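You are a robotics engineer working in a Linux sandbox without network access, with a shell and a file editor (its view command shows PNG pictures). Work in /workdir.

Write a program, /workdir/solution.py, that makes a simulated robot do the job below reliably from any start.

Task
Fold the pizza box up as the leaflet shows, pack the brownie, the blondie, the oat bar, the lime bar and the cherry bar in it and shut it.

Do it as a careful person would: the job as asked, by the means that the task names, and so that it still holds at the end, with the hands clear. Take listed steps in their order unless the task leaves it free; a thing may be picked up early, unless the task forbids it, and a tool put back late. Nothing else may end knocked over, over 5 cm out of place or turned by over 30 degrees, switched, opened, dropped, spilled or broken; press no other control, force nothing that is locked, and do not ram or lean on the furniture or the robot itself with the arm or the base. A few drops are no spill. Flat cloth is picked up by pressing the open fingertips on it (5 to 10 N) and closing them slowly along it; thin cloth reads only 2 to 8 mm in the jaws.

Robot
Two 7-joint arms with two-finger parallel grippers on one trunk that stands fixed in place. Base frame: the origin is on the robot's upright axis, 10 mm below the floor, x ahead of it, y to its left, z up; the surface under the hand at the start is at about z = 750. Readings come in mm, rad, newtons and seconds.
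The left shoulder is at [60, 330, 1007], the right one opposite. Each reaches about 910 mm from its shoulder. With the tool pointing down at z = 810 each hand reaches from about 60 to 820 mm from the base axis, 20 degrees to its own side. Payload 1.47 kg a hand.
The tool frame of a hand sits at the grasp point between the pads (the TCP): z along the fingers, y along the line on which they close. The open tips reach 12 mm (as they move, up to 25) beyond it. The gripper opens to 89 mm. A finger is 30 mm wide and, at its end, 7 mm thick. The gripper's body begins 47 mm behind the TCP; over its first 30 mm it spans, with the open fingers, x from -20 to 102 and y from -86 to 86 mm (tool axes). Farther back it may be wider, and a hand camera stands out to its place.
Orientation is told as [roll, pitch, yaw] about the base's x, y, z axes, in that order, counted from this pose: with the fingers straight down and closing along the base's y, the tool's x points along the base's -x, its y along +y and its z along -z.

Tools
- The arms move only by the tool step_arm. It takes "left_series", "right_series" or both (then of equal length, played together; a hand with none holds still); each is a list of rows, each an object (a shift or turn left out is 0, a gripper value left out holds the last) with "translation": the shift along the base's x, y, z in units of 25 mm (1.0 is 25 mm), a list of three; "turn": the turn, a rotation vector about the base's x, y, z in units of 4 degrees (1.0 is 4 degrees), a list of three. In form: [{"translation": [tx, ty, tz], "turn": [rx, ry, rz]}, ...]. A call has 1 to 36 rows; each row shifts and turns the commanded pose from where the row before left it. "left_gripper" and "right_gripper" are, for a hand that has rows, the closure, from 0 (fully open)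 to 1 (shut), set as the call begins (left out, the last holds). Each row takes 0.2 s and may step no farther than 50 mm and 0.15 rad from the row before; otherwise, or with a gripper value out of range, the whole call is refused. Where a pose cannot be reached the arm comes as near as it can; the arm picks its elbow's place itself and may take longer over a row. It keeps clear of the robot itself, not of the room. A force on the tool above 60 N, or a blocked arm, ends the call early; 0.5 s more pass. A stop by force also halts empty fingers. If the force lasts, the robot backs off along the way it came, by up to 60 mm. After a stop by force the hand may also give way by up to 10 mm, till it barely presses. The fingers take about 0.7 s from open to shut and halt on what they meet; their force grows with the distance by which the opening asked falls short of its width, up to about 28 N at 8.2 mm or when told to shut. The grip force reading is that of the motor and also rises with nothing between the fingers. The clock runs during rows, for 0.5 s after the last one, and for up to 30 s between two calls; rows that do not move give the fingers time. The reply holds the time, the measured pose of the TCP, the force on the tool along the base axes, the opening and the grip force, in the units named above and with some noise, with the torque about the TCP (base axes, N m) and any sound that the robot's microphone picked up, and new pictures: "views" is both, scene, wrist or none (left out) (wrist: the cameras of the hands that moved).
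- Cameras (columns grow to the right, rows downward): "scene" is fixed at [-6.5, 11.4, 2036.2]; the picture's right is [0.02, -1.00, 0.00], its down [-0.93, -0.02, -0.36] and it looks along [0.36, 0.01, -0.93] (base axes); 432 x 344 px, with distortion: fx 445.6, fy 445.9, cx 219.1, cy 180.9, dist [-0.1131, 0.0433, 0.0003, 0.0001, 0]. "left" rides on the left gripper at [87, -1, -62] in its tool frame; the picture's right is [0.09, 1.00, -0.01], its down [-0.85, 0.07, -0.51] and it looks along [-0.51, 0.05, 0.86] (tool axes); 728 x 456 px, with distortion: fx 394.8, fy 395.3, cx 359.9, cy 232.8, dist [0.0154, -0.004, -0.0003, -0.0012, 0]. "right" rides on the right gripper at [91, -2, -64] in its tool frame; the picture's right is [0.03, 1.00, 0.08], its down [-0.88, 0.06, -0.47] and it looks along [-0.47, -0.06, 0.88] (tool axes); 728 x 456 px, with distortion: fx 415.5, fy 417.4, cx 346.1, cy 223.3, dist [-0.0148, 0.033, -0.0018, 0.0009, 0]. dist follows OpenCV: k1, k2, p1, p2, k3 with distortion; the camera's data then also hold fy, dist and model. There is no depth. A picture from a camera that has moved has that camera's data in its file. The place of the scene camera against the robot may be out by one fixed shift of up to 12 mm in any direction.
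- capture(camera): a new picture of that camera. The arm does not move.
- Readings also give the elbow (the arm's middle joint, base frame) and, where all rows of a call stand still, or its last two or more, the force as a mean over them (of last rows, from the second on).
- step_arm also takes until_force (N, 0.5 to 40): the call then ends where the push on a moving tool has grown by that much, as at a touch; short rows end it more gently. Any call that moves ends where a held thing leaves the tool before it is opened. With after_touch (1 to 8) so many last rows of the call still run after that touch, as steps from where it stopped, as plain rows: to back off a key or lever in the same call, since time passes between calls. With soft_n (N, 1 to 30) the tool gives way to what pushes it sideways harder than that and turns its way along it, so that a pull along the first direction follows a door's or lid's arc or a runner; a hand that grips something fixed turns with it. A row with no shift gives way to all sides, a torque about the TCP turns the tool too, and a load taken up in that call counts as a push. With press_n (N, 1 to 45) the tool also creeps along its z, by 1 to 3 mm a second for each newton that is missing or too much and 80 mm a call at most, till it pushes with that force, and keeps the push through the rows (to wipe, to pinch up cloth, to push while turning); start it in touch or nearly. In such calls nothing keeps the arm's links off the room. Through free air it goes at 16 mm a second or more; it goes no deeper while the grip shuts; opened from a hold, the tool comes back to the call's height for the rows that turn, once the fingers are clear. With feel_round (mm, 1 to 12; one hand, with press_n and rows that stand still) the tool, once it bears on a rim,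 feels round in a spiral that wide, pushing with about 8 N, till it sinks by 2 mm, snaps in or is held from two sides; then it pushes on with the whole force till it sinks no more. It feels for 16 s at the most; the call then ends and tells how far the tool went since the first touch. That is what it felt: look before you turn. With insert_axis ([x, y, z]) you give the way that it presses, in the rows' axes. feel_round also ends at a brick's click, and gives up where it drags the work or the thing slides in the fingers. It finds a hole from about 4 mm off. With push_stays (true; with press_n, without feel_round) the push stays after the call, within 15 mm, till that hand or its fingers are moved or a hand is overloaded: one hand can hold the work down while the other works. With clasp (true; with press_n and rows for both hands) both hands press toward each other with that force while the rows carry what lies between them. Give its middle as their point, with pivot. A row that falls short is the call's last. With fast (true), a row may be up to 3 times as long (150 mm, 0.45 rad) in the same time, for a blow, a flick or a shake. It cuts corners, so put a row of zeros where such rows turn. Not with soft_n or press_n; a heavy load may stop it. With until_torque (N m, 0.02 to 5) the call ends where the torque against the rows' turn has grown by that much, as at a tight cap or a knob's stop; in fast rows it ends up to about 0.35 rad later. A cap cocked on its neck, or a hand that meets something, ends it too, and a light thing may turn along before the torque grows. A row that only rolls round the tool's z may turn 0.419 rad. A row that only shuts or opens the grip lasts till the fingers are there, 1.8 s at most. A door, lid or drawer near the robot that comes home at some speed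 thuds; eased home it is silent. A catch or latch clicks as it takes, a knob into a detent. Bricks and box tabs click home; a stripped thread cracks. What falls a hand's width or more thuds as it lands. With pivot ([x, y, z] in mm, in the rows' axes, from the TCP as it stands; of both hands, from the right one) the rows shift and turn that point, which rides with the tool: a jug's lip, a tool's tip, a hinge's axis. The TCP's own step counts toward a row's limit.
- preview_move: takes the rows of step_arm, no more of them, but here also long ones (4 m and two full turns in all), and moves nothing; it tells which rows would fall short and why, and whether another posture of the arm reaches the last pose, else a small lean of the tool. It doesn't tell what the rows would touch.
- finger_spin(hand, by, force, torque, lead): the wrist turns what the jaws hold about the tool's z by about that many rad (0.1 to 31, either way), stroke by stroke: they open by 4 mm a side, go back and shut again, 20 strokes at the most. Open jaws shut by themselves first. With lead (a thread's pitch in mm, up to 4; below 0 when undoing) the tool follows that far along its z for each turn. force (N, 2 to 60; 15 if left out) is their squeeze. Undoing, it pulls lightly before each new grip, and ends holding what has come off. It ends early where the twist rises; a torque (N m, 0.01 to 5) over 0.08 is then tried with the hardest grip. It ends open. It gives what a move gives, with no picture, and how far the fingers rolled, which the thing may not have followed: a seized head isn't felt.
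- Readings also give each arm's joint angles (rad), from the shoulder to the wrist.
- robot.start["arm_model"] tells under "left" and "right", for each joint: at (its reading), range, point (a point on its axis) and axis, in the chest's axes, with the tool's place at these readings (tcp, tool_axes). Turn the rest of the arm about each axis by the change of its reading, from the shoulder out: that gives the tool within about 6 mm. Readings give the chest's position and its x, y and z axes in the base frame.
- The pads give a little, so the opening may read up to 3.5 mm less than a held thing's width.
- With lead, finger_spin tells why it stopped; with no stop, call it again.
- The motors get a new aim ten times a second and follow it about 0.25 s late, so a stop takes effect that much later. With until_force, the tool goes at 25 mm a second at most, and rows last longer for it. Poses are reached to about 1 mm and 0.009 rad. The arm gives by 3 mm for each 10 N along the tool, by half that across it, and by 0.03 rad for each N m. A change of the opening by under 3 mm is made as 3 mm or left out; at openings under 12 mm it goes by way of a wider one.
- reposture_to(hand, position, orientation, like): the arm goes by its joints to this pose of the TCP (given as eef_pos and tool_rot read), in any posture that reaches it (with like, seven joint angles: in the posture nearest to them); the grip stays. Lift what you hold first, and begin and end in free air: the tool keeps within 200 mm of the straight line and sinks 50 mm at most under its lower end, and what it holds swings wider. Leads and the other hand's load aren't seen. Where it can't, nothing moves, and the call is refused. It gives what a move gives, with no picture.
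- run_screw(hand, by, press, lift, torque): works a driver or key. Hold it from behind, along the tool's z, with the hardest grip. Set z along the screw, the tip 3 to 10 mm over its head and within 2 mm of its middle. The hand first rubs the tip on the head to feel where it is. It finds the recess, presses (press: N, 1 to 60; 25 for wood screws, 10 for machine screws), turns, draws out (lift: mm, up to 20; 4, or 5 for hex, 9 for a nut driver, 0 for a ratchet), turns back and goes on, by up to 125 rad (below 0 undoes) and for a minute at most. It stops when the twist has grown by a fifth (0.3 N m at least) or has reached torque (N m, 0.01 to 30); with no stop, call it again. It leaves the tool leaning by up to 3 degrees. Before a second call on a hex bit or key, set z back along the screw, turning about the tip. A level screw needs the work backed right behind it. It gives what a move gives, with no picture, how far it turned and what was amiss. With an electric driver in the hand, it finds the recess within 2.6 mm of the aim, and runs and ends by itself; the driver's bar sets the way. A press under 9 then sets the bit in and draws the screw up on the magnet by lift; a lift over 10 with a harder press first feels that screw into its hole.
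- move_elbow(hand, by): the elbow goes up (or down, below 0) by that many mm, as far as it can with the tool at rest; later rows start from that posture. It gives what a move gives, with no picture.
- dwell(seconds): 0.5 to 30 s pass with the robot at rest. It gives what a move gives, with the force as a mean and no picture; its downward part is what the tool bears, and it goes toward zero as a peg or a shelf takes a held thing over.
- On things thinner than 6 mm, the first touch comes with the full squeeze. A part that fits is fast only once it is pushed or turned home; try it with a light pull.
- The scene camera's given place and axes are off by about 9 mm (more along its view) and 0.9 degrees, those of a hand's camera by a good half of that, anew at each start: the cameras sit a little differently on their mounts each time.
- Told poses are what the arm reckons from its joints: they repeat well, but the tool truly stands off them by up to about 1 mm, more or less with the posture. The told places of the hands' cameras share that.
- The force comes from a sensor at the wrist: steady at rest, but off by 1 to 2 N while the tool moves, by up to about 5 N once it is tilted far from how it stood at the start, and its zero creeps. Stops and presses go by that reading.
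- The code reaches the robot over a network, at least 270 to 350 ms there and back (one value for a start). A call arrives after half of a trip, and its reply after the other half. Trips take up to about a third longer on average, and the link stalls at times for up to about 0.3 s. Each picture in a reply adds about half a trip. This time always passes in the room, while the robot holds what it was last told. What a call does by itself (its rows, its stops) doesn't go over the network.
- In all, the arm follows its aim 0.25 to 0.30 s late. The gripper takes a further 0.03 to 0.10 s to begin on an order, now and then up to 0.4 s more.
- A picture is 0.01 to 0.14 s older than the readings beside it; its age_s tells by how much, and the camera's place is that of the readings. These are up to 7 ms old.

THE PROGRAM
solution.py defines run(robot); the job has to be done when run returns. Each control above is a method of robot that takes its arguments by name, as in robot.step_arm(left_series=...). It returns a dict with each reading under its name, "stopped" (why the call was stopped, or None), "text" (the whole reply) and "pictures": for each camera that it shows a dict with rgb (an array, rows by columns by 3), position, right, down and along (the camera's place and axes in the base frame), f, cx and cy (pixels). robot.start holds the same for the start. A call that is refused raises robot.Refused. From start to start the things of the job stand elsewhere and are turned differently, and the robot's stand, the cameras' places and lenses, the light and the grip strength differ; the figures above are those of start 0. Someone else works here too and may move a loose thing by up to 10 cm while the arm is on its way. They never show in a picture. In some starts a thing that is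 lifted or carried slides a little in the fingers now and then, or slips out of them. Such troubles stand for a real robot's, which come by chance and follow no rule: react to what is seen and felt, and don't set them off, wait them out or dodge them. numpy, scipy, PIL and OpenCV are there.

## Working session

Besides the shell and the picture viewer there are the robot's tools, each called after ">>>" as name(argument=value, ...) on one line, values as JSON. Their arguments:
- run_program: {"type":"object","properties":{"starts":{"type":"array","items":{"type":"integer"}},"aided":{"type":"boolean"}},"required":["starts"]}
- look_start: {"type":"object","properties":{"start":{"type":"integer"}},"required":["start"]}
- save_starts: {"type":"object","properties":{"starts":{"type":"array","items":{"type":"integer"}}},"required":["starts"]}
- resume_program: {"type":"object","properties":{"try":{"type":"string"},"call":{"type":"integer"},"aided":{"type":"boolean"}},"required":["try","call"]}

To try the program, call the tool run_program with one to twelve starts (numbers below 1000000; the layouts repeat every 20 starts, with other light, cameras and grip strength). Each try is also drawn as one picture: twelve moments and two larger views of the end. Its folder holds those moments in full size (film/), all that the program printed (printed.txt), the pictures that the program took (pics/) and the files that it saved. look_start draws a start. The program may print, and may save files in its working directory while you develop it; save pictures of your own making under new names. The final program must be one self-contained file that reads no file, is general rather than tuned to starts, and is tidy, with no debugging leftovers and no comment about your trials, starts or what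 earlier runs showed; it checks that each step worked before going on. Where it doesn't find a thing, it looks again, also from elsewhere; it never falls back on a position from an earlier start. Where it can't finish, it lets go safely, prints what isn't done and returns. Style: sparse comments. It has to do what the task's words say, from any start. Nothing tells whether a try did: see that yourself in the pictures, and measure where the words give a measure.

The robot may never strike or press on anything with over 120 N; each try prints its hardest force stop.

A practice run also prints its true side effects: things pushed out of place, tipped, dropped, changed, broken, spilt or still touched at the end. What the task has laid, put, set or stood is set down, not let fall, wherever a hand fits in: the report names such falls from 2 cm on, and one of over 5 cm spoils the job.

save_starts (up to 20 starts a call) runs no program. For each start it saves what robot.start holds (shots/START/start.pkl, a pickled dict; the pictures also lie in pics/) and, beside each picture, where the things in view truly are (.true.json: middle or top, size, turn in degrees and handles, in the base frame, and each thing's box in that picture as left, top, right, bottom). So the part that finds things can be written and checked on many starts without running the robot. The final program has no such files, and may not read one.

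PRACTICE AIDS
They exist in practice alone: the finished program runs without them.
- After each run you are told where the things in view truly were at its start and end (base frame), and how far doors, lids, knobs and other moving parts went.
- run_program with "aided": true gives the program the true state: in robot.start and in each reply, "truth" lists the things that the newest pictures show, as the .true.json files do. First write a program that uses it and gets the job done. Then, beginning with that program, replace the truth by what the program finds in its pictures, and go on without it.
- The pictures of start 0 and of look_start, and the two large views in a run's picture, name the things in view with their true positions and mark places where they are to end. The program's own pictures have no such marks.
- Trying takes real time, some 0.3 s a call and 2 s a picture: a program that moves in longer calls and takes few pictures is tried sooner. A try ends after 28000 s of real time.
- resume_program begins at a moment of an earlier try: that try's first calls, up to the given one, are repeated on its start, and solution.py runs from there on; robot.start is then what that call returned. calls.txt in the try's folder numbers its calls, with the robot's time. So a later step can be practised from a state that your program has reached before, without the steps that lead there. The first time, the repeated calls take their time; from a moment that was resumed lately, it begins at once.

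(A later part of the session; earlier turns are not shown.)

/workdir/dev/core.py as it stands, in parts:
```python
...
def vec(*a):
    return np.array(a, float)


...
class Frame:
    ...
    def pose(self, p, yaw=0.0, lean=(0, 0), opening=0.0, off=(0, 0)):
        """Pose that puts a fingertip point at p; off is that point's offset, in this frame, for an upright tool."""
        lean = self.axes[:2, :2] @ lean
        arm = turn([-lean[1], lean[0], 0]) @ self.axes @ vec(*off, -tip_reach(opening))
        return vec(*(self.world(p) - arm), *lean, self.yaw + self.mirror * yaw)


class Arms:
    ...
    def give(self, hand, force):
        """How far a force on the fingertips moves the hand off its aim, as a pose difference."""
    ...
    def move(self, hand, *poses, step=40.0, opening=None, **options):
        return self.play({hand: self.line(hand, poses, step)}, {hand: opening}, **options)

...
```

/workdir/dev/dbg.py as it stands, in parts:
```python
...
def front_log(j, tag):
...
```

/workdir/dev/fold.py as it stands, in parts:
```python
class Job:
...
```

```bash
cd /workdir && cat dev/core.py && cat dev/dbg.py && cat dev/fold.py && cat dev/mk.sh
```

```text
import cv2
import numpy as np
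from scipy.optimize import least_squares
from scipy.spatial.transform import Rotation

HANDS = ('left', 'right')
DOWN = np.diag([-1.0, 1.0, -1.0])
FULL_OPEN = 88.8
JOINT_GIVE = np.array([0.56, 0.95, 1.57, 1.41, 0.75, 1.03, 1.0]) * 1e-6  # rad per N mm


def vec(*a):
    return np.array(a, float)


def sind(a):
    return np.sin(np.radians(a))


def cosd(a):
    return np.cos(np.radians(a))


def turn(v):
    """Rotation matrix of a rotation vector in degrees."""
    return Rotation.from_rotvec(v, degrees=True).as_matrix()


def wrap(a, period=360.0):
    return (a + period / 2) % period - period / 2


# A pose is [x, y, z, lean_x, lean_y, yaw]: the TCP, where the tool's top leans to, and its unwrapped yaw.
def axes_of(pose):
    return turn([-pose[4], pose[3], 0]) @ turn([0, 0, pose[5]]) @ DOWN


def tip_reach(opening):
    return np.sqrt(55.0 ** 2 - (opening / 2 - 8.9) ** 2) - 30.1


class Failure(Exception):
    pass


class Frame:
    """Table frame at a thing; with mirror -1 its y axis is flipped."""

    def __init__(self, x, y, z, yaw, mirror=1):
        self.origin, self.yaw, self.mirror = vec(x, y, z), yaw, mirror
        self.axes = turn([0, 0, yaw]) @ np.diag([1.0, mirror, 1.0])

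    def world(self, p):
        return np.asarray(p, float) @ self.axes.T + self.origin

    def local(self, p):
        return (np.asarray(p, float) - self.origin) @ self.axes

    def pose(self, p, yaw=0.0, lean=(0, 0), opening=0.0, off=(0, 0)):
        """Pose that puts a fingertip point at p; off is that point's offset, in this frame, for an upright tool."""
        lean = self.axes[:2, :2] @ lean
        arm = turn([-lean[1], lean[0], 0]) @ self.axes @ vec(*off, -tip_reach(opening))
        return vec(*(self.world(p) - arm), *lean, self.yaw + self.mirror * yaw)


class Arms:
    def __init__(self, robot):
        self.robot = robot
        self.last = robot.start
        self.aim = {h: self.measured(h) for h in HANDS}

    def measured(self, hand):
        m = Rotation.from_euler('xyz', self.last[hand + '_tool_rot']).as_matrix()
        up = m[:, 2]
        lean = up[:2] / max(np.hypot(*up[:2]), 1e-9) * np.degrees(np.arctan2(np.hypot(*up[:2]), up[2]))
        flat = turn([lean[1], -lean[0], 0]) @ m
        middle = 140 if hand == 'left' else -140
        yaw = middle + wrap(np.degrees(np.arctan2(flat[1, 0], flat[0, 0])) - middle)
        return vec(*self.last[hand + '_eef_pos'], *lean, yaw)

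    def force(self, hand):
        return vec(*self.last[hand + '_wrist_force'])

    def opening(self, hand):
        return self.last[hand + '_opening']

    def tip(self, hand):
        pose = self.measured(hand)
        return pose[:3] + axes_of(pose)[:, 2] * tip_reach(self.opening(hand))

    def give(self, hand, force):
        """How far a force on the fingertips moves the hand off its aim, as a pose difference."""
        model = self.robot.start['arm_model'][hand]
        spin, shift, points, axes = np.eye(3), np.zeros(3), [], []
        for point, axis, at, now in zip(model['point'], model['axis'], model['at'], self.last[hand + '_joint angles']):
            points.append(spin @ point + shift)
            axes.append(spin @ axis)
            joint = turn(axes[-1] * np.degrees(now - at))
            spin, shift = joint @ spin, joint @ (shift - points[-1]) + points[-1]
        jacobian = np.hstack([np.cross(axes, spin @ model['tcp'] + shift - points), axes]).T
        load = np.r_[force, np.cross(axes_of(self.aim[hand])[:, 2] * 22, force)]
        d = jacobian @ (JOINT_GIVE * (load @ jacobian)) + load * vec(0.18, 0.18, 0.24, 3e-5, 3e-5, 3e-5)
        return vec(*d[:3], *np.degrees([d[4], -d[3], d[5]]))

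    def play(self, paths, openings=None, **options):
        """Runs equally long lists of poses, one row each. Returns why it stopped, or None."""
        count = len(next(iter(paths.values())))
        for first in range(0, count, 36):
            args = dict(options)
            for hand, path in paths.items():
                rows = []
                for pose in path[first:first + 36]:
                    spin = Rotation.from_matrix(axes_of(pose) @ axes_of(self.aim[hand]).T).as_rotvec(degrees=True)
                    rows.append({'translation': ((pose[:3] - self.aim[hand][:3]) / 25).tolist(),
                                 'turn': (spin / 4).tolist()})
                    self.aim[hand] = pose
                args[hand + '_series'] = rows
                if openings and openings.get(hand) is not None:
                    args[hand + '_gripper'] = float(np.clip(1 - openings[hand] / FULL_OPEN, 0, 1))
            self.last = self.robot.step_arm(**args)
            short = [h for h in paths if h + ' hand out of reach' in self.last['text']]
            self.aim.update({h: self.measured(h) for h in (HANDS if self.last['stopped'] else short)})
            if self.last['stopped'] or short:
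                return self.last['stopped'] or 'out of reach'
        return None

    def line(self, hand, poses, step=40.0, degrees=7.5):
        path, here = [], self.aim[hand]
        for pose in poses:
            d = pose - here
            n = max(1, int(np.ceil(max(np.linalg.norm(d[:3]) / step, np.linalg.norm(d[3:]) / degrees))))
            path += [here + d * i / n for i in range(1, n + 1)]
            here = pose
        return path

    def move(self, hand, *poses, step=40.0, opening=None, **options):
        return self.play({hand: self.line(hand, poses, step)}, {hand: opening}, **options)

    def shift(self, hand, by, **options):
        return self.move(hand, self.aim[hand] + vec(*by, 0, 0, 0), **options)

    def rest(self, hand, rows=2, opening=None, **options):
        return self.play({hand: [self.aim[hand]] * rows}, {hand: opening}, **options)

    def both(self, *stations, step=40.0, openings=None, **options):
        """Moves both hands in step through stations, each a dict of poses."""
        paths, here = {h: [] for h in stations[0]}, dict(self.aim)
        for station in stations:
            d = {h: station[h] - here[h] for h in paths}
            n = max(1, *(int(np.ceil(max(np.linalg.norm(v[:3]) / step, np.linalg.norm(v[3:]) / 7.5))) for v in d.values()))
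            for h in paths:
                paths[h] += [here[h] + d[h] * i / n for i in range(1, n + 1)]
            here = station
        return self.play(paths, openings, **options)


np.set_printoptions(precision=1, suppress=True, linewidth=200)
PIV = {'back wall': (0, 91.5), 'front wall': (0, -91.5), 'left side': (-86.5, 0), 'right side': (86.5, 0)}
PIV2 = {'lid': (0, 139.7), 'lid flap': (0, 313), 'left lid wing': (-81.7, 226.5), 'right lid wing': (81.7, 226.5)}
SHORT = {'left side': 'Ls', 'right side': 'Rs', 'left front ear': 'Lfe', 'right front ear': 'Rfe', 'left back ear': 'Lbe', 'right back ear': 'Rbe', 'front wall': 'fw', 'wall top': 'wt',
         'inner wall': 'iw', 'back wall': 'bw', 'lid': 'lid', 'left lid wing': 'Lw', 'right lid wing': 'Rw', 'lid flap': 'fl'}

def truth(robot, cams=('scene',)):
    T = {}
    for c in cams:
        for t in robot.capture(camera=c).get('truth') or []: T[t['name']] = t
    return T

def angles(T):
    return ' '.join('%s=%.1f' % (s, T['pizza box ' + n]['now']) for n, s in SHORT.items() if 'pizza box ' + n in T and abs(T['pizza box ' + n]['now']) > .7)

def true_frame(T, z=None):
    A = []; B = []
    if 'pizza box' in T: A.append((0, 0)); B.append(T['pizza box']['centre'][:2])
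    piv = dict(PIV)
    if abs(T.get('pizza box back wall', {}).get('now', 9)) < 2 and abs(T.get('pizza box lid', {}).get('now', 9)) < 2: piv.update(PIV2)
    for n, q in piv.items():
        if 'pizza box ' + n in T: A.append(q); B.append(T['pizza box ' + n]['pivot'][:2])
    if len(A) < 2: return None
    A = np.array(A, float); B = np.array(B, float)
    a = (A - A.mean(0)) @ [1, 1j]; b = (B - B.mean(0)) @ [1, 1j]
    w = np.angle((b * a.conj()).sum())
    c = B.mean(0) @ [1, 1j] - np.exp(1j * w) * (A.mean(0) @ [1, 1j])
    w = np.degrees(w)
    return Frame(c.real, c.imag, T['pizza box']['foot_top_z'][0] if z is None else z, wrap(w, 180), 1 if abs(w) < 90 else -1)

def log(job, tag, hand, cams=()):
    a = job.arms; F = job.box
    T = {t['name']: t for t in a.last.get('truth') or []} if a.last.get('pictures') else {}
    T.update(truth(a.robot, cams))
    ex = [l[:330] for l in a.last['text'].split('\n') if not l.startswith(('left_', 'right_', 'chest', 'time_s', 'left joints', 'right joints', 'stops so far')) and 'as much as was asked' not in l]
    G = true_frame(T, F.origin[2]) if T else None
    print('%s t=%.0f' % (tag, a.last['time_s']), F.local(a.tip(hand)), 'F', a.force(hand) @ F.axes, 'o%.1f' % a.opening(hand), 'oth', a.force('left' if hand == 'right' else 'right') @ F.axes, angles(T),
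          ('box %s %.1f' % (F.local(G.origin)[:2], G.yaw - F.yaw)) if G else '', ex or '')
    return T

def preview(a, hand, *poses):
    rows = []; here = a.aim[hand]
    for pose in poses:
        n = int(abs(pose[5] - here[5]) // 90 + 1)
        for p in [here + (pose - here) * i / n for i in range(1, n + 1)]:
            rows.append({'translation': ((p[:3] - here[:3]) / 25).tolist(), 'turn': (Rotation.from_matrix(axes_of(p) @ axes_of(here).T).as_rotvec(degrees=True) / 4).tolist()}); here = p
    return a.robot.preview_move(**{hand + '_series': rows})

def front_log(j, tag):
    a, F, A = j.arms, j.box, j.A
    T = {t['name']: t for t in a.last.get('truth') or []}
    G = true_frame(T, F.origin[2])
    ex = [l[:200] for l in a.last['text'].split('\n') if not l.startswith(('left_', 'right_', 'chest', 'time_s', 'left joints', 'right joints', 'stops so far')) and 'as much as was asked' not in l]
    g = lambda n: T.get('pizza box ' + n, {}).get('now', np.nan)
    print(tag, F.local(a.tip(A)), a.force(A) @ F.axes, 'o%.1f' % a.opening(A), 'B', a.force(j.B) @ F.axes, 'fw %.1f wt %.1f iw %.1f' % (g('front wall'), g('wall top'), g('inner wall')),
          'S %.1f %.1f ears %.0f %.0f' % (g('left side'), g('right side'), g('left front ear'), g('right front ear')), (F.local(G.origin)[:2], round(G.yaw - F.yaw, 1).item()) if G else '', ex or '')


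class Job:
    def __init__(self, robot, z=None):
        self.arms = Arms(robot)
        self.box = true_frame(truth(robot, ('scene',) if z is None else ('scene', 'left', 'right')), z)
        self.A, self.B = ('right', 'left') if self.box.mirror > 0 else ('left', 'right')

    def relocate(self):
        self.box = true_frame(truth(self.arms.robot, ('scene', 'left', 'right')), self.box.origin[2]) or self.box

    def pair(self, x, z, lean=0, y=0):
        F = self.box
        return {self.A: F.pose((-x, y, z), 0, (-lean, 0), 0, (15, 0)), self.B: F.pose((x, y, z), 180, (lean, 0), 0, (-15, 0))}

    def press(self, hand, x, y, force, lean=12):
        a, F = self.arms, self.box
        s = 1 if hand == self.B else -1
        P = lambda z: F.pose((x, y, z), 270 * s, (0, lean * s), 0, (0, 15 * s))
        a.move(hand, P(90), P(10), opening=0)
        a.move(hand, P(3) - a.give(hand, vec(0, 0, force)), step=4)

    def up(self, hand, z=90):
        a = self.arms
        a.move(hand, a.measured(hand), a.measured(hand) + vec(0, 0, z - self.box.local(a.tip(hand))[2], 0, 0, 0))

    def sides(self):
        a, F, A, B = self.arms, self.box, self.A, self.B
        a.both(self.pair(139, 150), self.pair(139, 10), openings={A: 0, B: 0})
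        a.aim = {h: a.measured(h) for h in HANDS}
        def arc(t, n, down=0):
            S = self.pair(86.5 + 48 * cosd(t) + 1.5 * sind(t), 1.5 + 48 * sind(t) - 1.5 * cosd(t), -2)
            f = 3.5 * min(1, t / 9)
            return {h: S[h] - a.give(h, F.axes @ vec(s * (n * cosd(t) + f * sind(t)), 0, n * sind(t) - f * cosd(t) + down)) for h, s in ((A, -1), (B, 1))}
        a.both(self.pair(138, -1))
        a.both(arc(0, 0, 3), arc(0, 8, 3), arc(0, 18, 3), arc(0, 28, 2), *[arc(t, 28) for t in range(0, 43, 6)])
        a.both(arc(42, 10), self.pair(126, 30), self.pair(137, 20), self.pair(137, 5), step=8)
        def face(t, r=38):
            if t < 90: return self.pair(86.5 + 48 * cosd(t) + 1.5 * sind(t) - 2, min(48 * sind(t) - 10, r))
            return self.pair(86.5 + r * cosd(t) - .5 * sind(t), 1.5 + r * sind(t) + .5 * cosd(t), (t - 90) / 5)
        a.both(*[face(t) for t in (20, 30, 40, 50, 60, 75, 90, 105, 120, 135)])
        T = lambda x, z: {A: F.pose((-x, -40, z), 0, (-6, -6), 0, (10, 0)), B: F.pose((x, 40, z), 180, (6, 6), 0, (-10, 0))}
        def flat(t, f):
            S = T(86.5 + 48 * cosd(t), 3 + 48 * sind(t))
            return {h: S[h] - a.give(h, vec(0, 0, f)) for h in HANDS}
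        a.both(T(52, 37), flat(150, 15), flat(163, 24), step=6)
        a.robot.dwell(seconds=3)
        a.both(T(52, 37), T(75, 50), T(100, 60), T(110, 110), step=12)

    def ear(self, hand, end, s):
        a = self.arms
        def E(e, z=20, r=38):
            n = vec(s * cosd(e), end * sind(e))
            p = vec(s * 86.5, end * 88) + r * vec(-s * sind(e), end * cosd(e)) + n * (1.5 + np.abs(n) @ (15, 6))
            return self.box.pose((*p, z), 180 * end)
        a.move(hand, E(-75, 75), E(-75), opening=0)
        a.move(hand, *[E(e) for e in range(-60, 121, 15)], E(135, 15), E(150, 10), E(163, 9), *[E(172, 9)] * 7, views='wrist'); log(self, 'flat', hand)
        a.move(hand, E(160, 10), E(140, 15), E(120), E(100), E(80), E(60), E(60, 75), views='wrist'); log(self, 'rel', hand)

    def square_sides(self):
        a, F = self.arms, self.box
        for s in (1, -1):
            S = lambda x, z: F.pose((s * x, -60, z), -270, (0, 0), 0, (-s * 6, 0))
            a.move(self.A, S(108, 75), S(108, 34), S(92, 34), S(86, 34), S(86, 34), S(100, 34), S(100, 75), step=20)

    def pry_front(self):
        a, F, A = self.arms, self.box, self.A
        P = lambda y, z, lean=0: F.pose((0, y, z), -270, (0, -lean), 0, (0, 15))
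        a.move(A, P(-199, 75), P(-199, 8)); a.aim[A] = a.measured(A)
        a.move(A, P(-198, -1, -2))
        def arc(t, n, down=0):
            f = 3 * min(1, t / 9); L = 53
            return P(-139.5 - L * cosd(t) - 1.5 * sind(t), 1.5 + L * sind(t) - 1.5 * cosd(t), -2) - a.give(A, F.axes @ vec(0, -(n * cosd(t) + f * sind(t)), n * sind(t) - f * cosd(t) + down))
        a.move(A, arc(0, 0, 3), arc(0, 8, 3), arc(0, 15, 3), arc(0, 19, 2), *[arc(t, 19) for t in range(0, 49, 8)])
        a.move(A, arc(48, 8), P(-188, 34), P(-200, 20), P(-199, 5, 8), step=8)
        a.move(A, *[P(-91.5 - 92 * cosd(t), 80 * sind(t), min(4 + t, 15)) for t in (4, 10, 16, 22, 30, 40, 50, 60, 70, 80, 90)], step=10)
#!/bin/bash
# usage: mk.sh files... <<< run body
cd /workdir; (for f in "$@"; do cat dev/$f.py; done; echo; echo; cat) > solution.py; python3 -m py_compile solution.py
```

```bash
cd /workdir && ls runs | tail -20 && for r in 046 049 050; do echo == $r; sed -n '/^def run/,$p' runs/${r}_start6/solution.py; done
```

```text
031_start6
032_start6
033_start6
034_start6
035_start6
036_start6
037_start6
038_start6
039_start6
040_start6
041_start6
042_start6
043_start6
044_start6
045_start6
046_start6
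047_start6
048_start6
049_start6
050_start6
== 046
def run(robot):
    j = Job(robot, 733); a = j.arms; A, B = j.A, j.B; F = j.box
    Q = lambda z, w: F.pose((0, -93.3, z), -180, (0, 0), w, (0, -w / 2))
    a.move(A, Q(7, 30), step=5, views='wrist'); front_log(j, 'low')
    for w, z in ((25, 8), (20, 9.5), (15, 11), (10, 12), (0, 12), (0, 8)):
        a.move(A, Q(z, max(w, 9.7)), opening=w, step=1, views='wrist'); front_log(j, 'w%d' % w)
    a.rest(A, opening=30, views='both'); front_log(j, 'open')
    a.shift(A, (0, 0, 80), views='both'); front_log(j, 'up')
== 049
def run(robot):
    j = Job(robot, 733); a = j.arms; A, B = j.A, j.B; F = j.box
    j.pry_front(); log(j, 'raised', A, ['scene', A, B])
    P = lambda y, z, lean=0: F.pose((0, y, z), -270, (0, -lean), 0, (0, 15))
    Q = lambda y, z, lean=0: F.pose((0, y, z), -270, (0, lean), 0, (0, -15))
    G = lambda y, z: a.give(A, F.axes @ vec(0, y, z))
    a.move(A, P(-80, 72, 8), P(-72, 65, 6), P(-60, 62, 8), step=5, views='wrist'); front_log(j, 'over')
    a.move(A, Q(-76, 57, -8), step=5, views='wrist'); front_log(j, 'in')
    for y, z, f in ((-76, 53, 8), (-75, 49, 10), (-74, 44, 8), (-70, 34, 6), (-65, 20, 3), (-62, 8, 2)):
        a.move(A, Q(y, z) - G(0, f), step=3, views='wrist'); front_log(j, 'z%d' % z)
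    for y, z, f in ((-70, 9, 8), (-76, 10, 14), (-81, 11, 16), (-83.3, 11, 20), (-83.3, 8, 24)):
        a.move(A, Q(y, z, 3) - G(f, 0), step=2, views='wrist'); front_log(j, 'y%d' % y)
    a.move(A, Q(-65, 12), step=4, views='both'); front_log(j, 'off')
    a.move(A, Q(-30, 12), Q(-30, 80), views='both'); front_log(j, 'up')
== 050
def run(robot):
    j = Job(robot, 733); a = j.arms; A, B = j.A, j.B; F = j.box
    w = 40
    Q = lambda y, z, l=0: F.pose((0, y, z), -180, (0, l), w, (0, w / 2))
    G = lambda y, z: a.give(A, F.axes @ vec(0, y, z))
    a.move(A, Q(-60, 26), opening=w, step=3, views='wrist'); front_log(j, 'open'); print(a.aim[A] - a.measured(A)); a.aim[A] = a.measured(A)
    a.move(A, Q(-60, 7), step=5, views='wrist'); front_log(j, 'low')
    for y, z, f in ((-68, 8, 8), (-71, 9, 14), (-75, 10.5, 18), (-79, 12, 18), (-82, 13, 18), (-84, 13.5, 18)):
        a.move(A, Q(y, z, 2) - G(f, -.35 * f), step=2, views='wrist'); front_log(j, 'y%d' % y)
    a.move(A, Q(-83.3, 9, 2) - G(8, 4), step=2, views='wrist'); front_log(j, 'down')
    a.move(A, Q(-68, 12), step=4, views='both'); front_log(j, 'off')
```

```bash
cd /workdir && for r in 045 046 047 049 050; do echo == $r; cut -c1-260 runs/${r}_start6/printed.txt | head -40; done; cat runs/049_start6/calls.txt | tail -25
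```

```text
== 045
squared t=109 [-106.3  -59.3   74.7] F [-0.2  0.  -0.2] o0.0 oth [-2.2  0.2 44.6] Ls=91.9 Rs=92.0 Lfe=85.5 Rfe=72.8 Lbe=84.8 Rbe=79.8 box [0. 0.] 0.0 
raised t=126 [   0.2 -106.    76.3] F [ 0.  -1.6  1.2] o0.0 oth [-2.7  0.8 45.8] Ls=90.1 Lfe=89.1 Rfe=87.1 Lbe=84.8 Rbe=79.7 fw=80.3 wt=11.7 iw=18.0 box [0.  0.4] -0.2 
over [  1.7 -86.1  60.3] [-2.1 -2.5 10.1] o0.0 B [-2.   0.4 44.8] fw 91.2 wt 40.9 iw 29.2 S 89.7 nan ears 107 97 (array([0. , 0.4]), -0.2) 
spun [  3.  -74.7  59.4] [ 1.7 -3.2  6.9] o0.0 B [-2.   0.7 44.7] fw 91.3 wt 45.3 iw 26.7 S 89.6 nan ears 108 98 (array([0. , 0.4]), -0.2) 
pressed [  3.2 -73.5  55.3] [-2.9 -3.4 16.3] o0.0 B [-1.7  0.3 44.4] fw 91.4 wt 47.3 iw 40.1 S 89.6 nan ears 111 98 (array([0. , 0.4]), -0.2) 
eased [  2.4 -73.   55.8] [ 2.2 -0.8  6.4] o0.0 B [-2.1  0.7 44.9] fw 91.2 wt 50.0 iw 35.4 S 89.6 nan ears 106 97 (array([0. , 0.4]), -0.2) 
open [  1.8 -82.2  55.8] [0.4 0.5 6.4] o22.4 B [-2.   0.6 44.6] fw 89.9 wt 51.2 iw 33.5 S 89.8 nan ears 90 96 (array([0. , 0.4]), -0.2) 
z50 [  2.  -80.9  52.3] [ 0.9 -0.4  7.1] o22.4 B [-1.9  1.  45.1] fw 90.5 wt 53.1 iw 34.4 S 89.8 nan ears 90 96 (array([0. , 0.4]), -0.2) 
z45 [  2.2 -80.6  50.7] [-1.9 -1.1 14.2] o23.5 B [-2.   0.6 44.7] fw 90.5 wt 54.0 iw 38.3 S 89.8 nan ears 90 96 (array([0. , 0.4]), -0.2) 
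z40 [  2.1 -80.4  46.8] [-2.  -1.2 13.3] o24.3 B [-1.7  0.8 44.4] fw 90.6 wt 63.0 iw 44.5 S 89.7 nan ears 91 95 (array([0. , 0.4]), -0.2) 
z33 [  2.2 -80.7  36.6] [0.5 0.3 6.6] o23.2 B [-2.1  0.8 45.1] fw 90.5 wt 86.0 iw 44.7 S 89.7 nan ears 90 93 (array([0. , 0.4]), -0.2) 
z26 [  2.3 -80.6  29.8] [-0.5  0.   5.5] o23.2 B [-2.1  0.7 45.1] fw 90.1 wt 95.2 iw 47.5 S 89.8 nan ears 90 92 (array([0. , 0.4]), -0.2) 
w18 [  2.2 -82.1  21.8] [0.2 0.1 6.6] o20.8 B [-2.   0.5 44.8] fw 90.1 wt 97.7 iw 58.9 S 90.0 nan ears 90 90 (array([0. , 0.4]), -0.2) 
w14 [  2.1 -82.2  21.6] [-3.6  0.4 13.8] o20.8 B [-1.6  0.4 44.2] fw 90.0 wt 97.5 iw 59.3 S 90.0 nan ears 90 90 (array([0. , 0.4]), -0.2) 
w10 [  2.1 -82.3  21.6] [-2.3  2.4 12.9] o20.5 B [-1.7  0.6 44.5] fw 89.8 wt 97.5 iw 59.7 S 90.0 nan ears 90 90 (array([0. , 0.4]), -0.2) 
w0 [  2.1 -82.5  21.6] [-2.   2.3 12.2] o20.5 B [-2.1  0.9 45.1] fw 89.6 wt 97.5 iw 60.0 S 90.0 nan ears 90 90 (array([0. , 0.4]), -0.2) 
w0 [  2.2 -82.6  21.7] [-6.1  0.6 21.3] o20.5 B [-1.2  0.3 44. ] fw 89.4 wt 97.4 iw 60.4 S 90.0 nan ears 90 90 (array([0. , 0.4]), -0.2) 
open [  2.5 -81.3  22.6] [0.7 2.5 1.4] o30.5 B [-1.9  0.9 44.8] fw 88.2 wt 94.4 iw 51.6 S 90.0 nan ears 90 90 (array([0. , 0.4]), -0.2) 
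== 046
low [  0.1 -81.1   2.3] [-1.3  3.2 13.6] o31.3 B [-1.2  0.3 43.8] fw 88.7 wt 96.2 iw 62.6 S 90.0 90.2 ears nan 90 (array([0., 0.]), 0.0) 
w25 [  0.2 -80.3   2.7] [-1.7  6.3 12.2] o26.7 B [-1.6  0.3 44.3] fw 88.7 wt 96.4 iw 62.7 S 90.0 90.2 ears nan 90 (array([0., 0.]), 0.0) 
w20 [  0.2 -80.1   2.8] [ 1.4 12.4  6. ] o26.5 B [-1.9  0.5 44.7] fw 88.7 wt 95.7 iw 63.6 S 90.0 90.2 ears nan 90 (array([0., 0.]), 0.0) 
w15 [  0.2 -81.5   3.2] [ 3.4 14.   3.3] o23.5 B [-1.7  0.2 44.4] fw 88.6 wt 88.6 iw 73.9 S 90.0 90.2 ears nan 90 (array([-0. , -0.2]), 0.2) 
w10 [ -0.  -84.1   3.1] [ 4.2 15.6  1.2] o19.2 B [-1.7 -0.  44.6] fw 88.7 wt 78.3 iw 89.8 S 90.0 90.2 ears nan 90 (array([-0. , -0.6]), 0.0) 
w0 [ -0.1 -84.7   3. ] [ 3.6 14.7  1.2] o18.4 B [-1.5 -0.2 44.6] fw 88.8 wt 76.6 iw 92.5 S 90.0 90.2 ears nan 90 (array([-0. , -0.6]), 0.0) 
w0 [  0.1 -84.9   3.1] [-0.5 11.6 10.5] o17.6 B [-1.2 -0.7 44.2] fw 88.9 wt 75.4 iw 94.6 S 90.0 90.2 ears nan 90 (array([-0. , -0.6]), 0.0) 
open [  0.5 -85.3   3.7] [ 0.1 -0.2  0. ] o29.7 B [-1.5 -0.5 44.3] fw 89.1 wt 72.6 iw 99.7 S 90.0 90.2 ears nan 90 (array([-0. , -0.6]), 0.0) 
up [ -2.8 -94.8  75.8] [-0.1  0.   0.1] o29.7 B [-1.4 -0.2 44.2] fw 89.1 wt 72.6 iw 99.5 S 90.0 90.2 ears nan nan (array([ 0. , -0.6]), -0.1) 
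== 047
over [  1.4 -75.9  61.8] [ 0.3 -3.8  5.2] o0.0 B [-2.1  0.8 45. ] fw 91.3 wt 39.7 iw 31.2 S 89.6 nan ears 110 97 (array([0., 0.]), 0.0) 
in [  0.5 -60.9  60.6] [-0.1 -1.9  3.4] o0.0 B [-2.   0.5 44.6] fw 91.3 wt 41.0 iw 37.4 S 89.6 nan ears 110 97 (array([0., 0.]), 0.0) 
z53 [  0.3 -60.1  59.1] [-1.6 -0.4 14.7] o0.0 B [-2.   0.8 45.2] fw 91.3 wt 43.8 iw 37.4 S 89.6 nan ears 109 97 (array([0., 0.]), 0.0) 
z49 [  0.6 -59.1  53.9] [-1.1 -2.1 21.8] o0.0 B [-1.5  0.1 44.6] fw 91.3 wt 47.6 iw 44.3 S 89.6 nan ears 108 97 (array([0., 0.]), 0.0) 
z44 [  1.5 -56.9  51.4] [-1.1 -1.  21.4] o0.0 B [-1.7  0.4 44.5] fw 91.1 wt 47.8 iw 54.7 S 89.6 nan ears 106 97 (array([0., 0.]), 0.0) 
z34 [ -1.9 -52.1  33.6] [0.1 2.4 4.3] o0.0 B [-2.2  0.5 45.2] fw 87.2 wt 65.1 iw 72.9 S 89.6 86.5 ears 89 nan (array([-0.,  0.]), 0.0) 
z20 [ -1.6 -48.6  19.5] [0.2 2.5 2.3] o0.0 B [-1.9  0.5 44.6] fw 87.8 wt 65.8 iw 82.8 S 89.6 86.9 ears 90 nan (array([-0.,  0.]), 0.0) 
z8 [ -1.5 -47.3   6.9] [-0.2  2.1  0.5] o0.0 B [-2.1  0.5 44.9] fw 87.9 wt 65.2 iw 86.3 S 89.6 87.2 ears 90 nan (array([-0.,  0.]), 0.0) 
y-70 [ -1.1 -60.7   5.3] [-1.   3.5  0.1] o0.0 B [-2.   0.7 44.8] fw 89.2 wt 65.3 iw 104.4 S 89.6 87.5 ears 90 nan (array([-0.,  0.]), 0.0) 
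y-76 [ -1.5 -68.7   6.7] [0.2 5.6 0.1] o0.0 B [-1.8  0.4 44.1] fw 90.2 wt 66.5 iw 113.4 S 89.6 88.1 ears 90 nan (array([-0.,  0.]), 0.0) 
y-81 [ -1.6 -69.    6.9] [-0.  13.5  0. ] o0.0 B [-1.8  0.1 44.4] fw 90.2 wt 66.4 iw 113.4 S 89.6 88.2 ears 90 nan (array([-0. , -0.2]), 0.2) 
y-83 [ -1.5 -69.3   6.9] [ 1.5 20.9  0.1] o0.0 B [-1.6 -0.3 44.2] fw 90.2 wt 66.1 iw 113.8 S 89.6 88.2 ears 90 nan (array([-0. , -0.6]), 0.0) 
y-83 [ -1.5 -69.8   7. ] [-1.1 23.9  1.4] o0.0 B [-1.2 -1.4 43.5] fw 90.2 wt 65.8 iw 114.1 S 89.6 88.2 ears 90 nan (array([ 0.2, -1. ]), -0.2) 
off [ -1.  -48.3  13.5] [-0.3  1.8  0.4] o0.0 B [-1.1 -1.  43.9] fw 87.2 wt 53.8 iw 95.8 S 89.6 88.1 ears 89 nan (array([ 0.1, -1.6]), -0.2) 
up [-0.5 -8.2 69.2] [ 0.  -4.7 -0.7] o0.0 B [-2.   3.2 44.3] fw 52.0 wt nan iw 67.0 S 89.6 88.2 ears 87 nan (array([ 0.1, -1.6]), -0.1) 
== 049
raised t=131 [  -1.4 -105.2   75.7] F [ 0.5 -1.6  0.7] o0.0 oth [-2.7 -0.9 42.4] Ls=91.9 Lfe=95.4 Rfe=95.2 Lbe=95.5 Rbe=95.1 fw=81.5 wt=7.6 iw=20.2 box [0.2 0.5] -0.1 
over [ -0.4 -74.5  61.8] [-0.2 -2.2  3.7] o0.0 B [-2.5 -0.5 42.4] fw 90.9 wt 41.3 iw 30.8 S 91.8 nan ears 100 100 (array([0.2, 0.5]), -0.1) 
in [ -0.6 -60.8  60.1] [-0.2 -1.2  2.8] o0.0 B [-2.5 -0.6 42.3] fw 90.9 wt 48.4 iw 30.8 S 91.8 nan ears 100 100 (array([0.2, 0.5]), -0.1) 
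z53 [ -1.3 -59.5  52.6] [-0.5  0.4  9.6] o0.0 B [-2.4 -0.7 41.9] fw 90.7 wt 63.8 iw 28.8 S 91.8 nan ears 96 96 (array([0.2, 0.5]), -0.1) 
z49 [ -1.  -59.3  50.5] [-0.6 -0.7 13.8] o0.0 B [-2.2 -0.6 42.1] fw 90.3 wt 69.5 iw 34.0 S 91.8 nan ears 95 95 (array([0.2, 0.5]), -0.1) 
z44 [ -1.6 -56.9  42.9] [-0.2  1.5  7.1] o0.0 B [-2.5 -0.5 42. ] fw 86.4 wt 91.0 iw 30.3 S 91.6 nan ears 93 93 (array([0.2, 0.5]), -0.1) 
z34 [ -1.6 -51.9  33.9] [0.1 2.6 5.9] o0.0 B [-2.4 -0.6 42.4] fw 87.6 wt 92.1 iw 42.4 S 91.6 nan ears 91 91 (array([0.2, 0.5]), -0.1) 
z20 [ -1.4 -47.4  19.1] [-0.6  2.3  3. ] o0.0 B [-2.4 -0.7 42.4] fw 88.1 wt 92.1 iw 54.2 S 91.6 nan ears 91 90 (array([0.2, 0.5]), -0.1) 
z8 [ -2.1 -45.9   6. ] [-0.4  2.5  0.5] o0.0 B [-2.3 -0.8 41.9] fw 88.3 wt 92.0 iw 59.1 S 91.6 nan ears 91 90 (array([0.2, 0.5]), -0.1) 
y-70 [ -2.  -52.8   4.9] [-0.4 12.  -3.7] o0.0 B [-2.6 -0.9 42.1] fw 88.7 wt 93.2 iw 67.1 S 91.6 nan ears 90 90 (array([0.2, 0.5]), -0.1) 
y-76 [ -1.2 -56.1  10.4] [-1.5 20.4  2.5] o0.0 B [-1.9 -1.6 41.5] fw 88.6 wt 90.0 iw 71.9 S 91.6 nan ears 90 90 (array([0.2, 0. ]), 0.0) 
y-81 [ -1.3 -58.1  11.9] [-1.1 27.   2.4] o0.0 B [-1.6 -2.5 41.2] fw 88.6 wt 87.8 iw 75.1 S 91.5 nan ears 90 90 (array([ 0.2, -0.5]), -0.1) 
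y-83 [ -1.2 -59.6  12. ] [-1.  31.8  0.4] o0.0 B [-1.5 -3.1 40.7] fw 88.6 wt 84.5 iw 80.2 S 91.5 nan ears 90 90 (array([ 0.2, -1. ]), 0.0) 
y-83 [ -1.  -61.4  12.1] [-3.3 32.4  8.3] o0.0 B [-0.9 -4.  40.3] fw 88.6 wt 81.6 iw 84.6 S 91.5 nan ears 90 90 (array([ 0.5, -1.6]), -0.3) 
off [ -1.6 -49.7  11.1] [ 0.6  1.9 -0.2] o0.0 B [-1.  -3.7 40.8] fw 87.6 wt 79.9 iw 73.0 S 91.5 91.5 ears 90 90 (array([ 0.4, -2. ]), -0.2) 
up [ -2.1 -15.3  79.5] [-0.1 -0.   0. ] o0.0 B [-0.3  3.8 42.4] fw 51.5 wt nan iw 48.1 S 91.5 91.5 ears 89 89 (array([ 0.4, -2. ]), -0.2) 
== 050
open [ -2.8 -86.4  13.4] [0.6 1.6 1. ] o40.0 B [-1.8  0.5 44.6] fw 88.6 wt 96.4 iw 57.6 S 90.0 90.2 ears nan 90 (array([0., 0.]), 0.0) 
[ 2.5  6.3 12.6 -0.1 -0.7 -0.1]
low [  0.1 -79.7   6.9] [-0.2  1.5  0.6] o40.0 B [-2.2  0.7 45.2] fw 88.4 wt 95.2 iw 53.7 S 90.0 90.2 ears nan 90 (array([0., 0.]), 0.0) 
y-68 [  0.8 -89.1   9.6] [-0.2  7.2  0.1] o41.3 B [-2.1  0.7 45.2] fw 88.7 wt 96.6 iw 62.4 S 90.0 90.2 ears nan 90 (array([0., 0.]), 0.0) 
y-71 [  1.5 -91.2  12.2] [-1.  13.1  0.5] o42.4 B [-1.5  0.1 44.4] fw 88.7 wt 96.2 iw 62.9 S 90.0 90.2 ears nan 90 (array([-0. , -0.2]), 0.2) 
y-75 [  1.9 -93.6  15. ] [-0.9 20.   0.4] o43.5 B [-1.1 -0.5 44. ] fw 88.7 wt 95.7 iw 63.6 S 90.0 90.2 ears nan 90 (array([ 0.2, -0.6]), -0.2) 
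y-79 [  2.  -95.4  17. ] [-0.5 23.2  0.3] o44.3 B [-0.7 -1.3 43.2] fw 88.7 wt 95.0 iw 64.6 S 90.0 90.2 ears nan 90 (array([ 0.2, -0.8]), -0.2) 
y-82 [  2.  -96.4  18.2] [-1.1 26.   0.2] o45.1 B [-0.9 -1.5 43.6] fw 88.7 wt 94.4 iw 65.5 S 90.0 90.2 ears nan 90 (array([ 0.2, -1. ]), -0.2) 
y-84 [  1.9 -97.7  19.6] [ 0.  25.9  0.6] o45.1 B [-0.6 -1.9 43.4] fw 88.7 wt 93.7 iw 66.5 S 90.0 90.2 ears nan 90 (array([ 0.1, -1.6]), -0.2) 
down [  2.2 -96.7  17.6] [-0.7 15.9 14.2] o43.5 B [-0.2 -2.5 42.9] fw 88.7 wt 93.1 iw 67.4 S 90.0 90.2 ears nan 90 (array([ 0.1, -2. ]), -0.2) 
off [  0.8 -86.9  12.4] [0.2 2.3 0.4] o40.5 B [-0.8 -2.2 43.3] fw 88.2 wt 88.6 iw 64.5 S 90.0 90.2 ears nan 90 (array([ 0.1, -2. ]), -0.2) 
46 116.0 s capture
47 116.6 s capture
48 119.2 s step_arm
49 120.2 s step_arm
50 123.3 s step_arm
51 126.3 s step_arm
52 131.0 s step_arm
53 131.3 s capture
54 131.8 s capture
55 132.4 s capture
56 135.5 s step_arm
57 137.1 s step_arm
58 138.9 s step_arm
59 140.4 s step_arm
60 141.9 s step_arm
61 143.8 s step_arm
62 145.8 s step_arm
63 147.6 s step_arm
64 150.1 s step_arm
65 152.3 s step_arm
66 154.3 s step_arm
67 156.0 s step_arm
68 157.6 s step_arm
69 160.6 s step_arm
70 162.6 s step_arm
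```

View /workdir/start0/pics/000_scene.png

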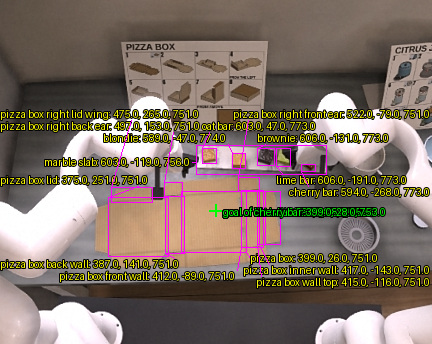

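```bash
cd /workdir && dev/mk.sh core dbg fold <<'EOF'
def run(robot):
    j = Job(robot, 733); a = j.arms; A, B = j.A, j.B; F = j.box
    Q = lambda y, z, lean=0: F.pose((0, y, z), -270, (0, lean), 0, (0, -15))
    G = lambda y, z: a.give(A, F.axes @ vec(0, y, z))
    a.move(A, Q(-58, 3, -2) - G(0, 3), step=3, views='wrist'); front_log(j, 'low')
    for y, z, f in ((-66, 3, 6), (-69, 3.5, 12), (-73, 4, 15), (-77, 4, 17), (-80, 4, 18), (-83.3, 4, 19), (-83.3, 4, 24)):
        a.move(A, Q(y, z, -1) - G(f, 0), step=2, views='wrist'); front_log(j, 'y%d' % y)
    a.move(A, Q(-65, 8), step=4, views='both'); front_log(j, 'off')
    a.move(A, Q(-30, 12), Q(-30, 80), views='both'); front_log(j, 'up')
EOF
```

```text
(no output)
```

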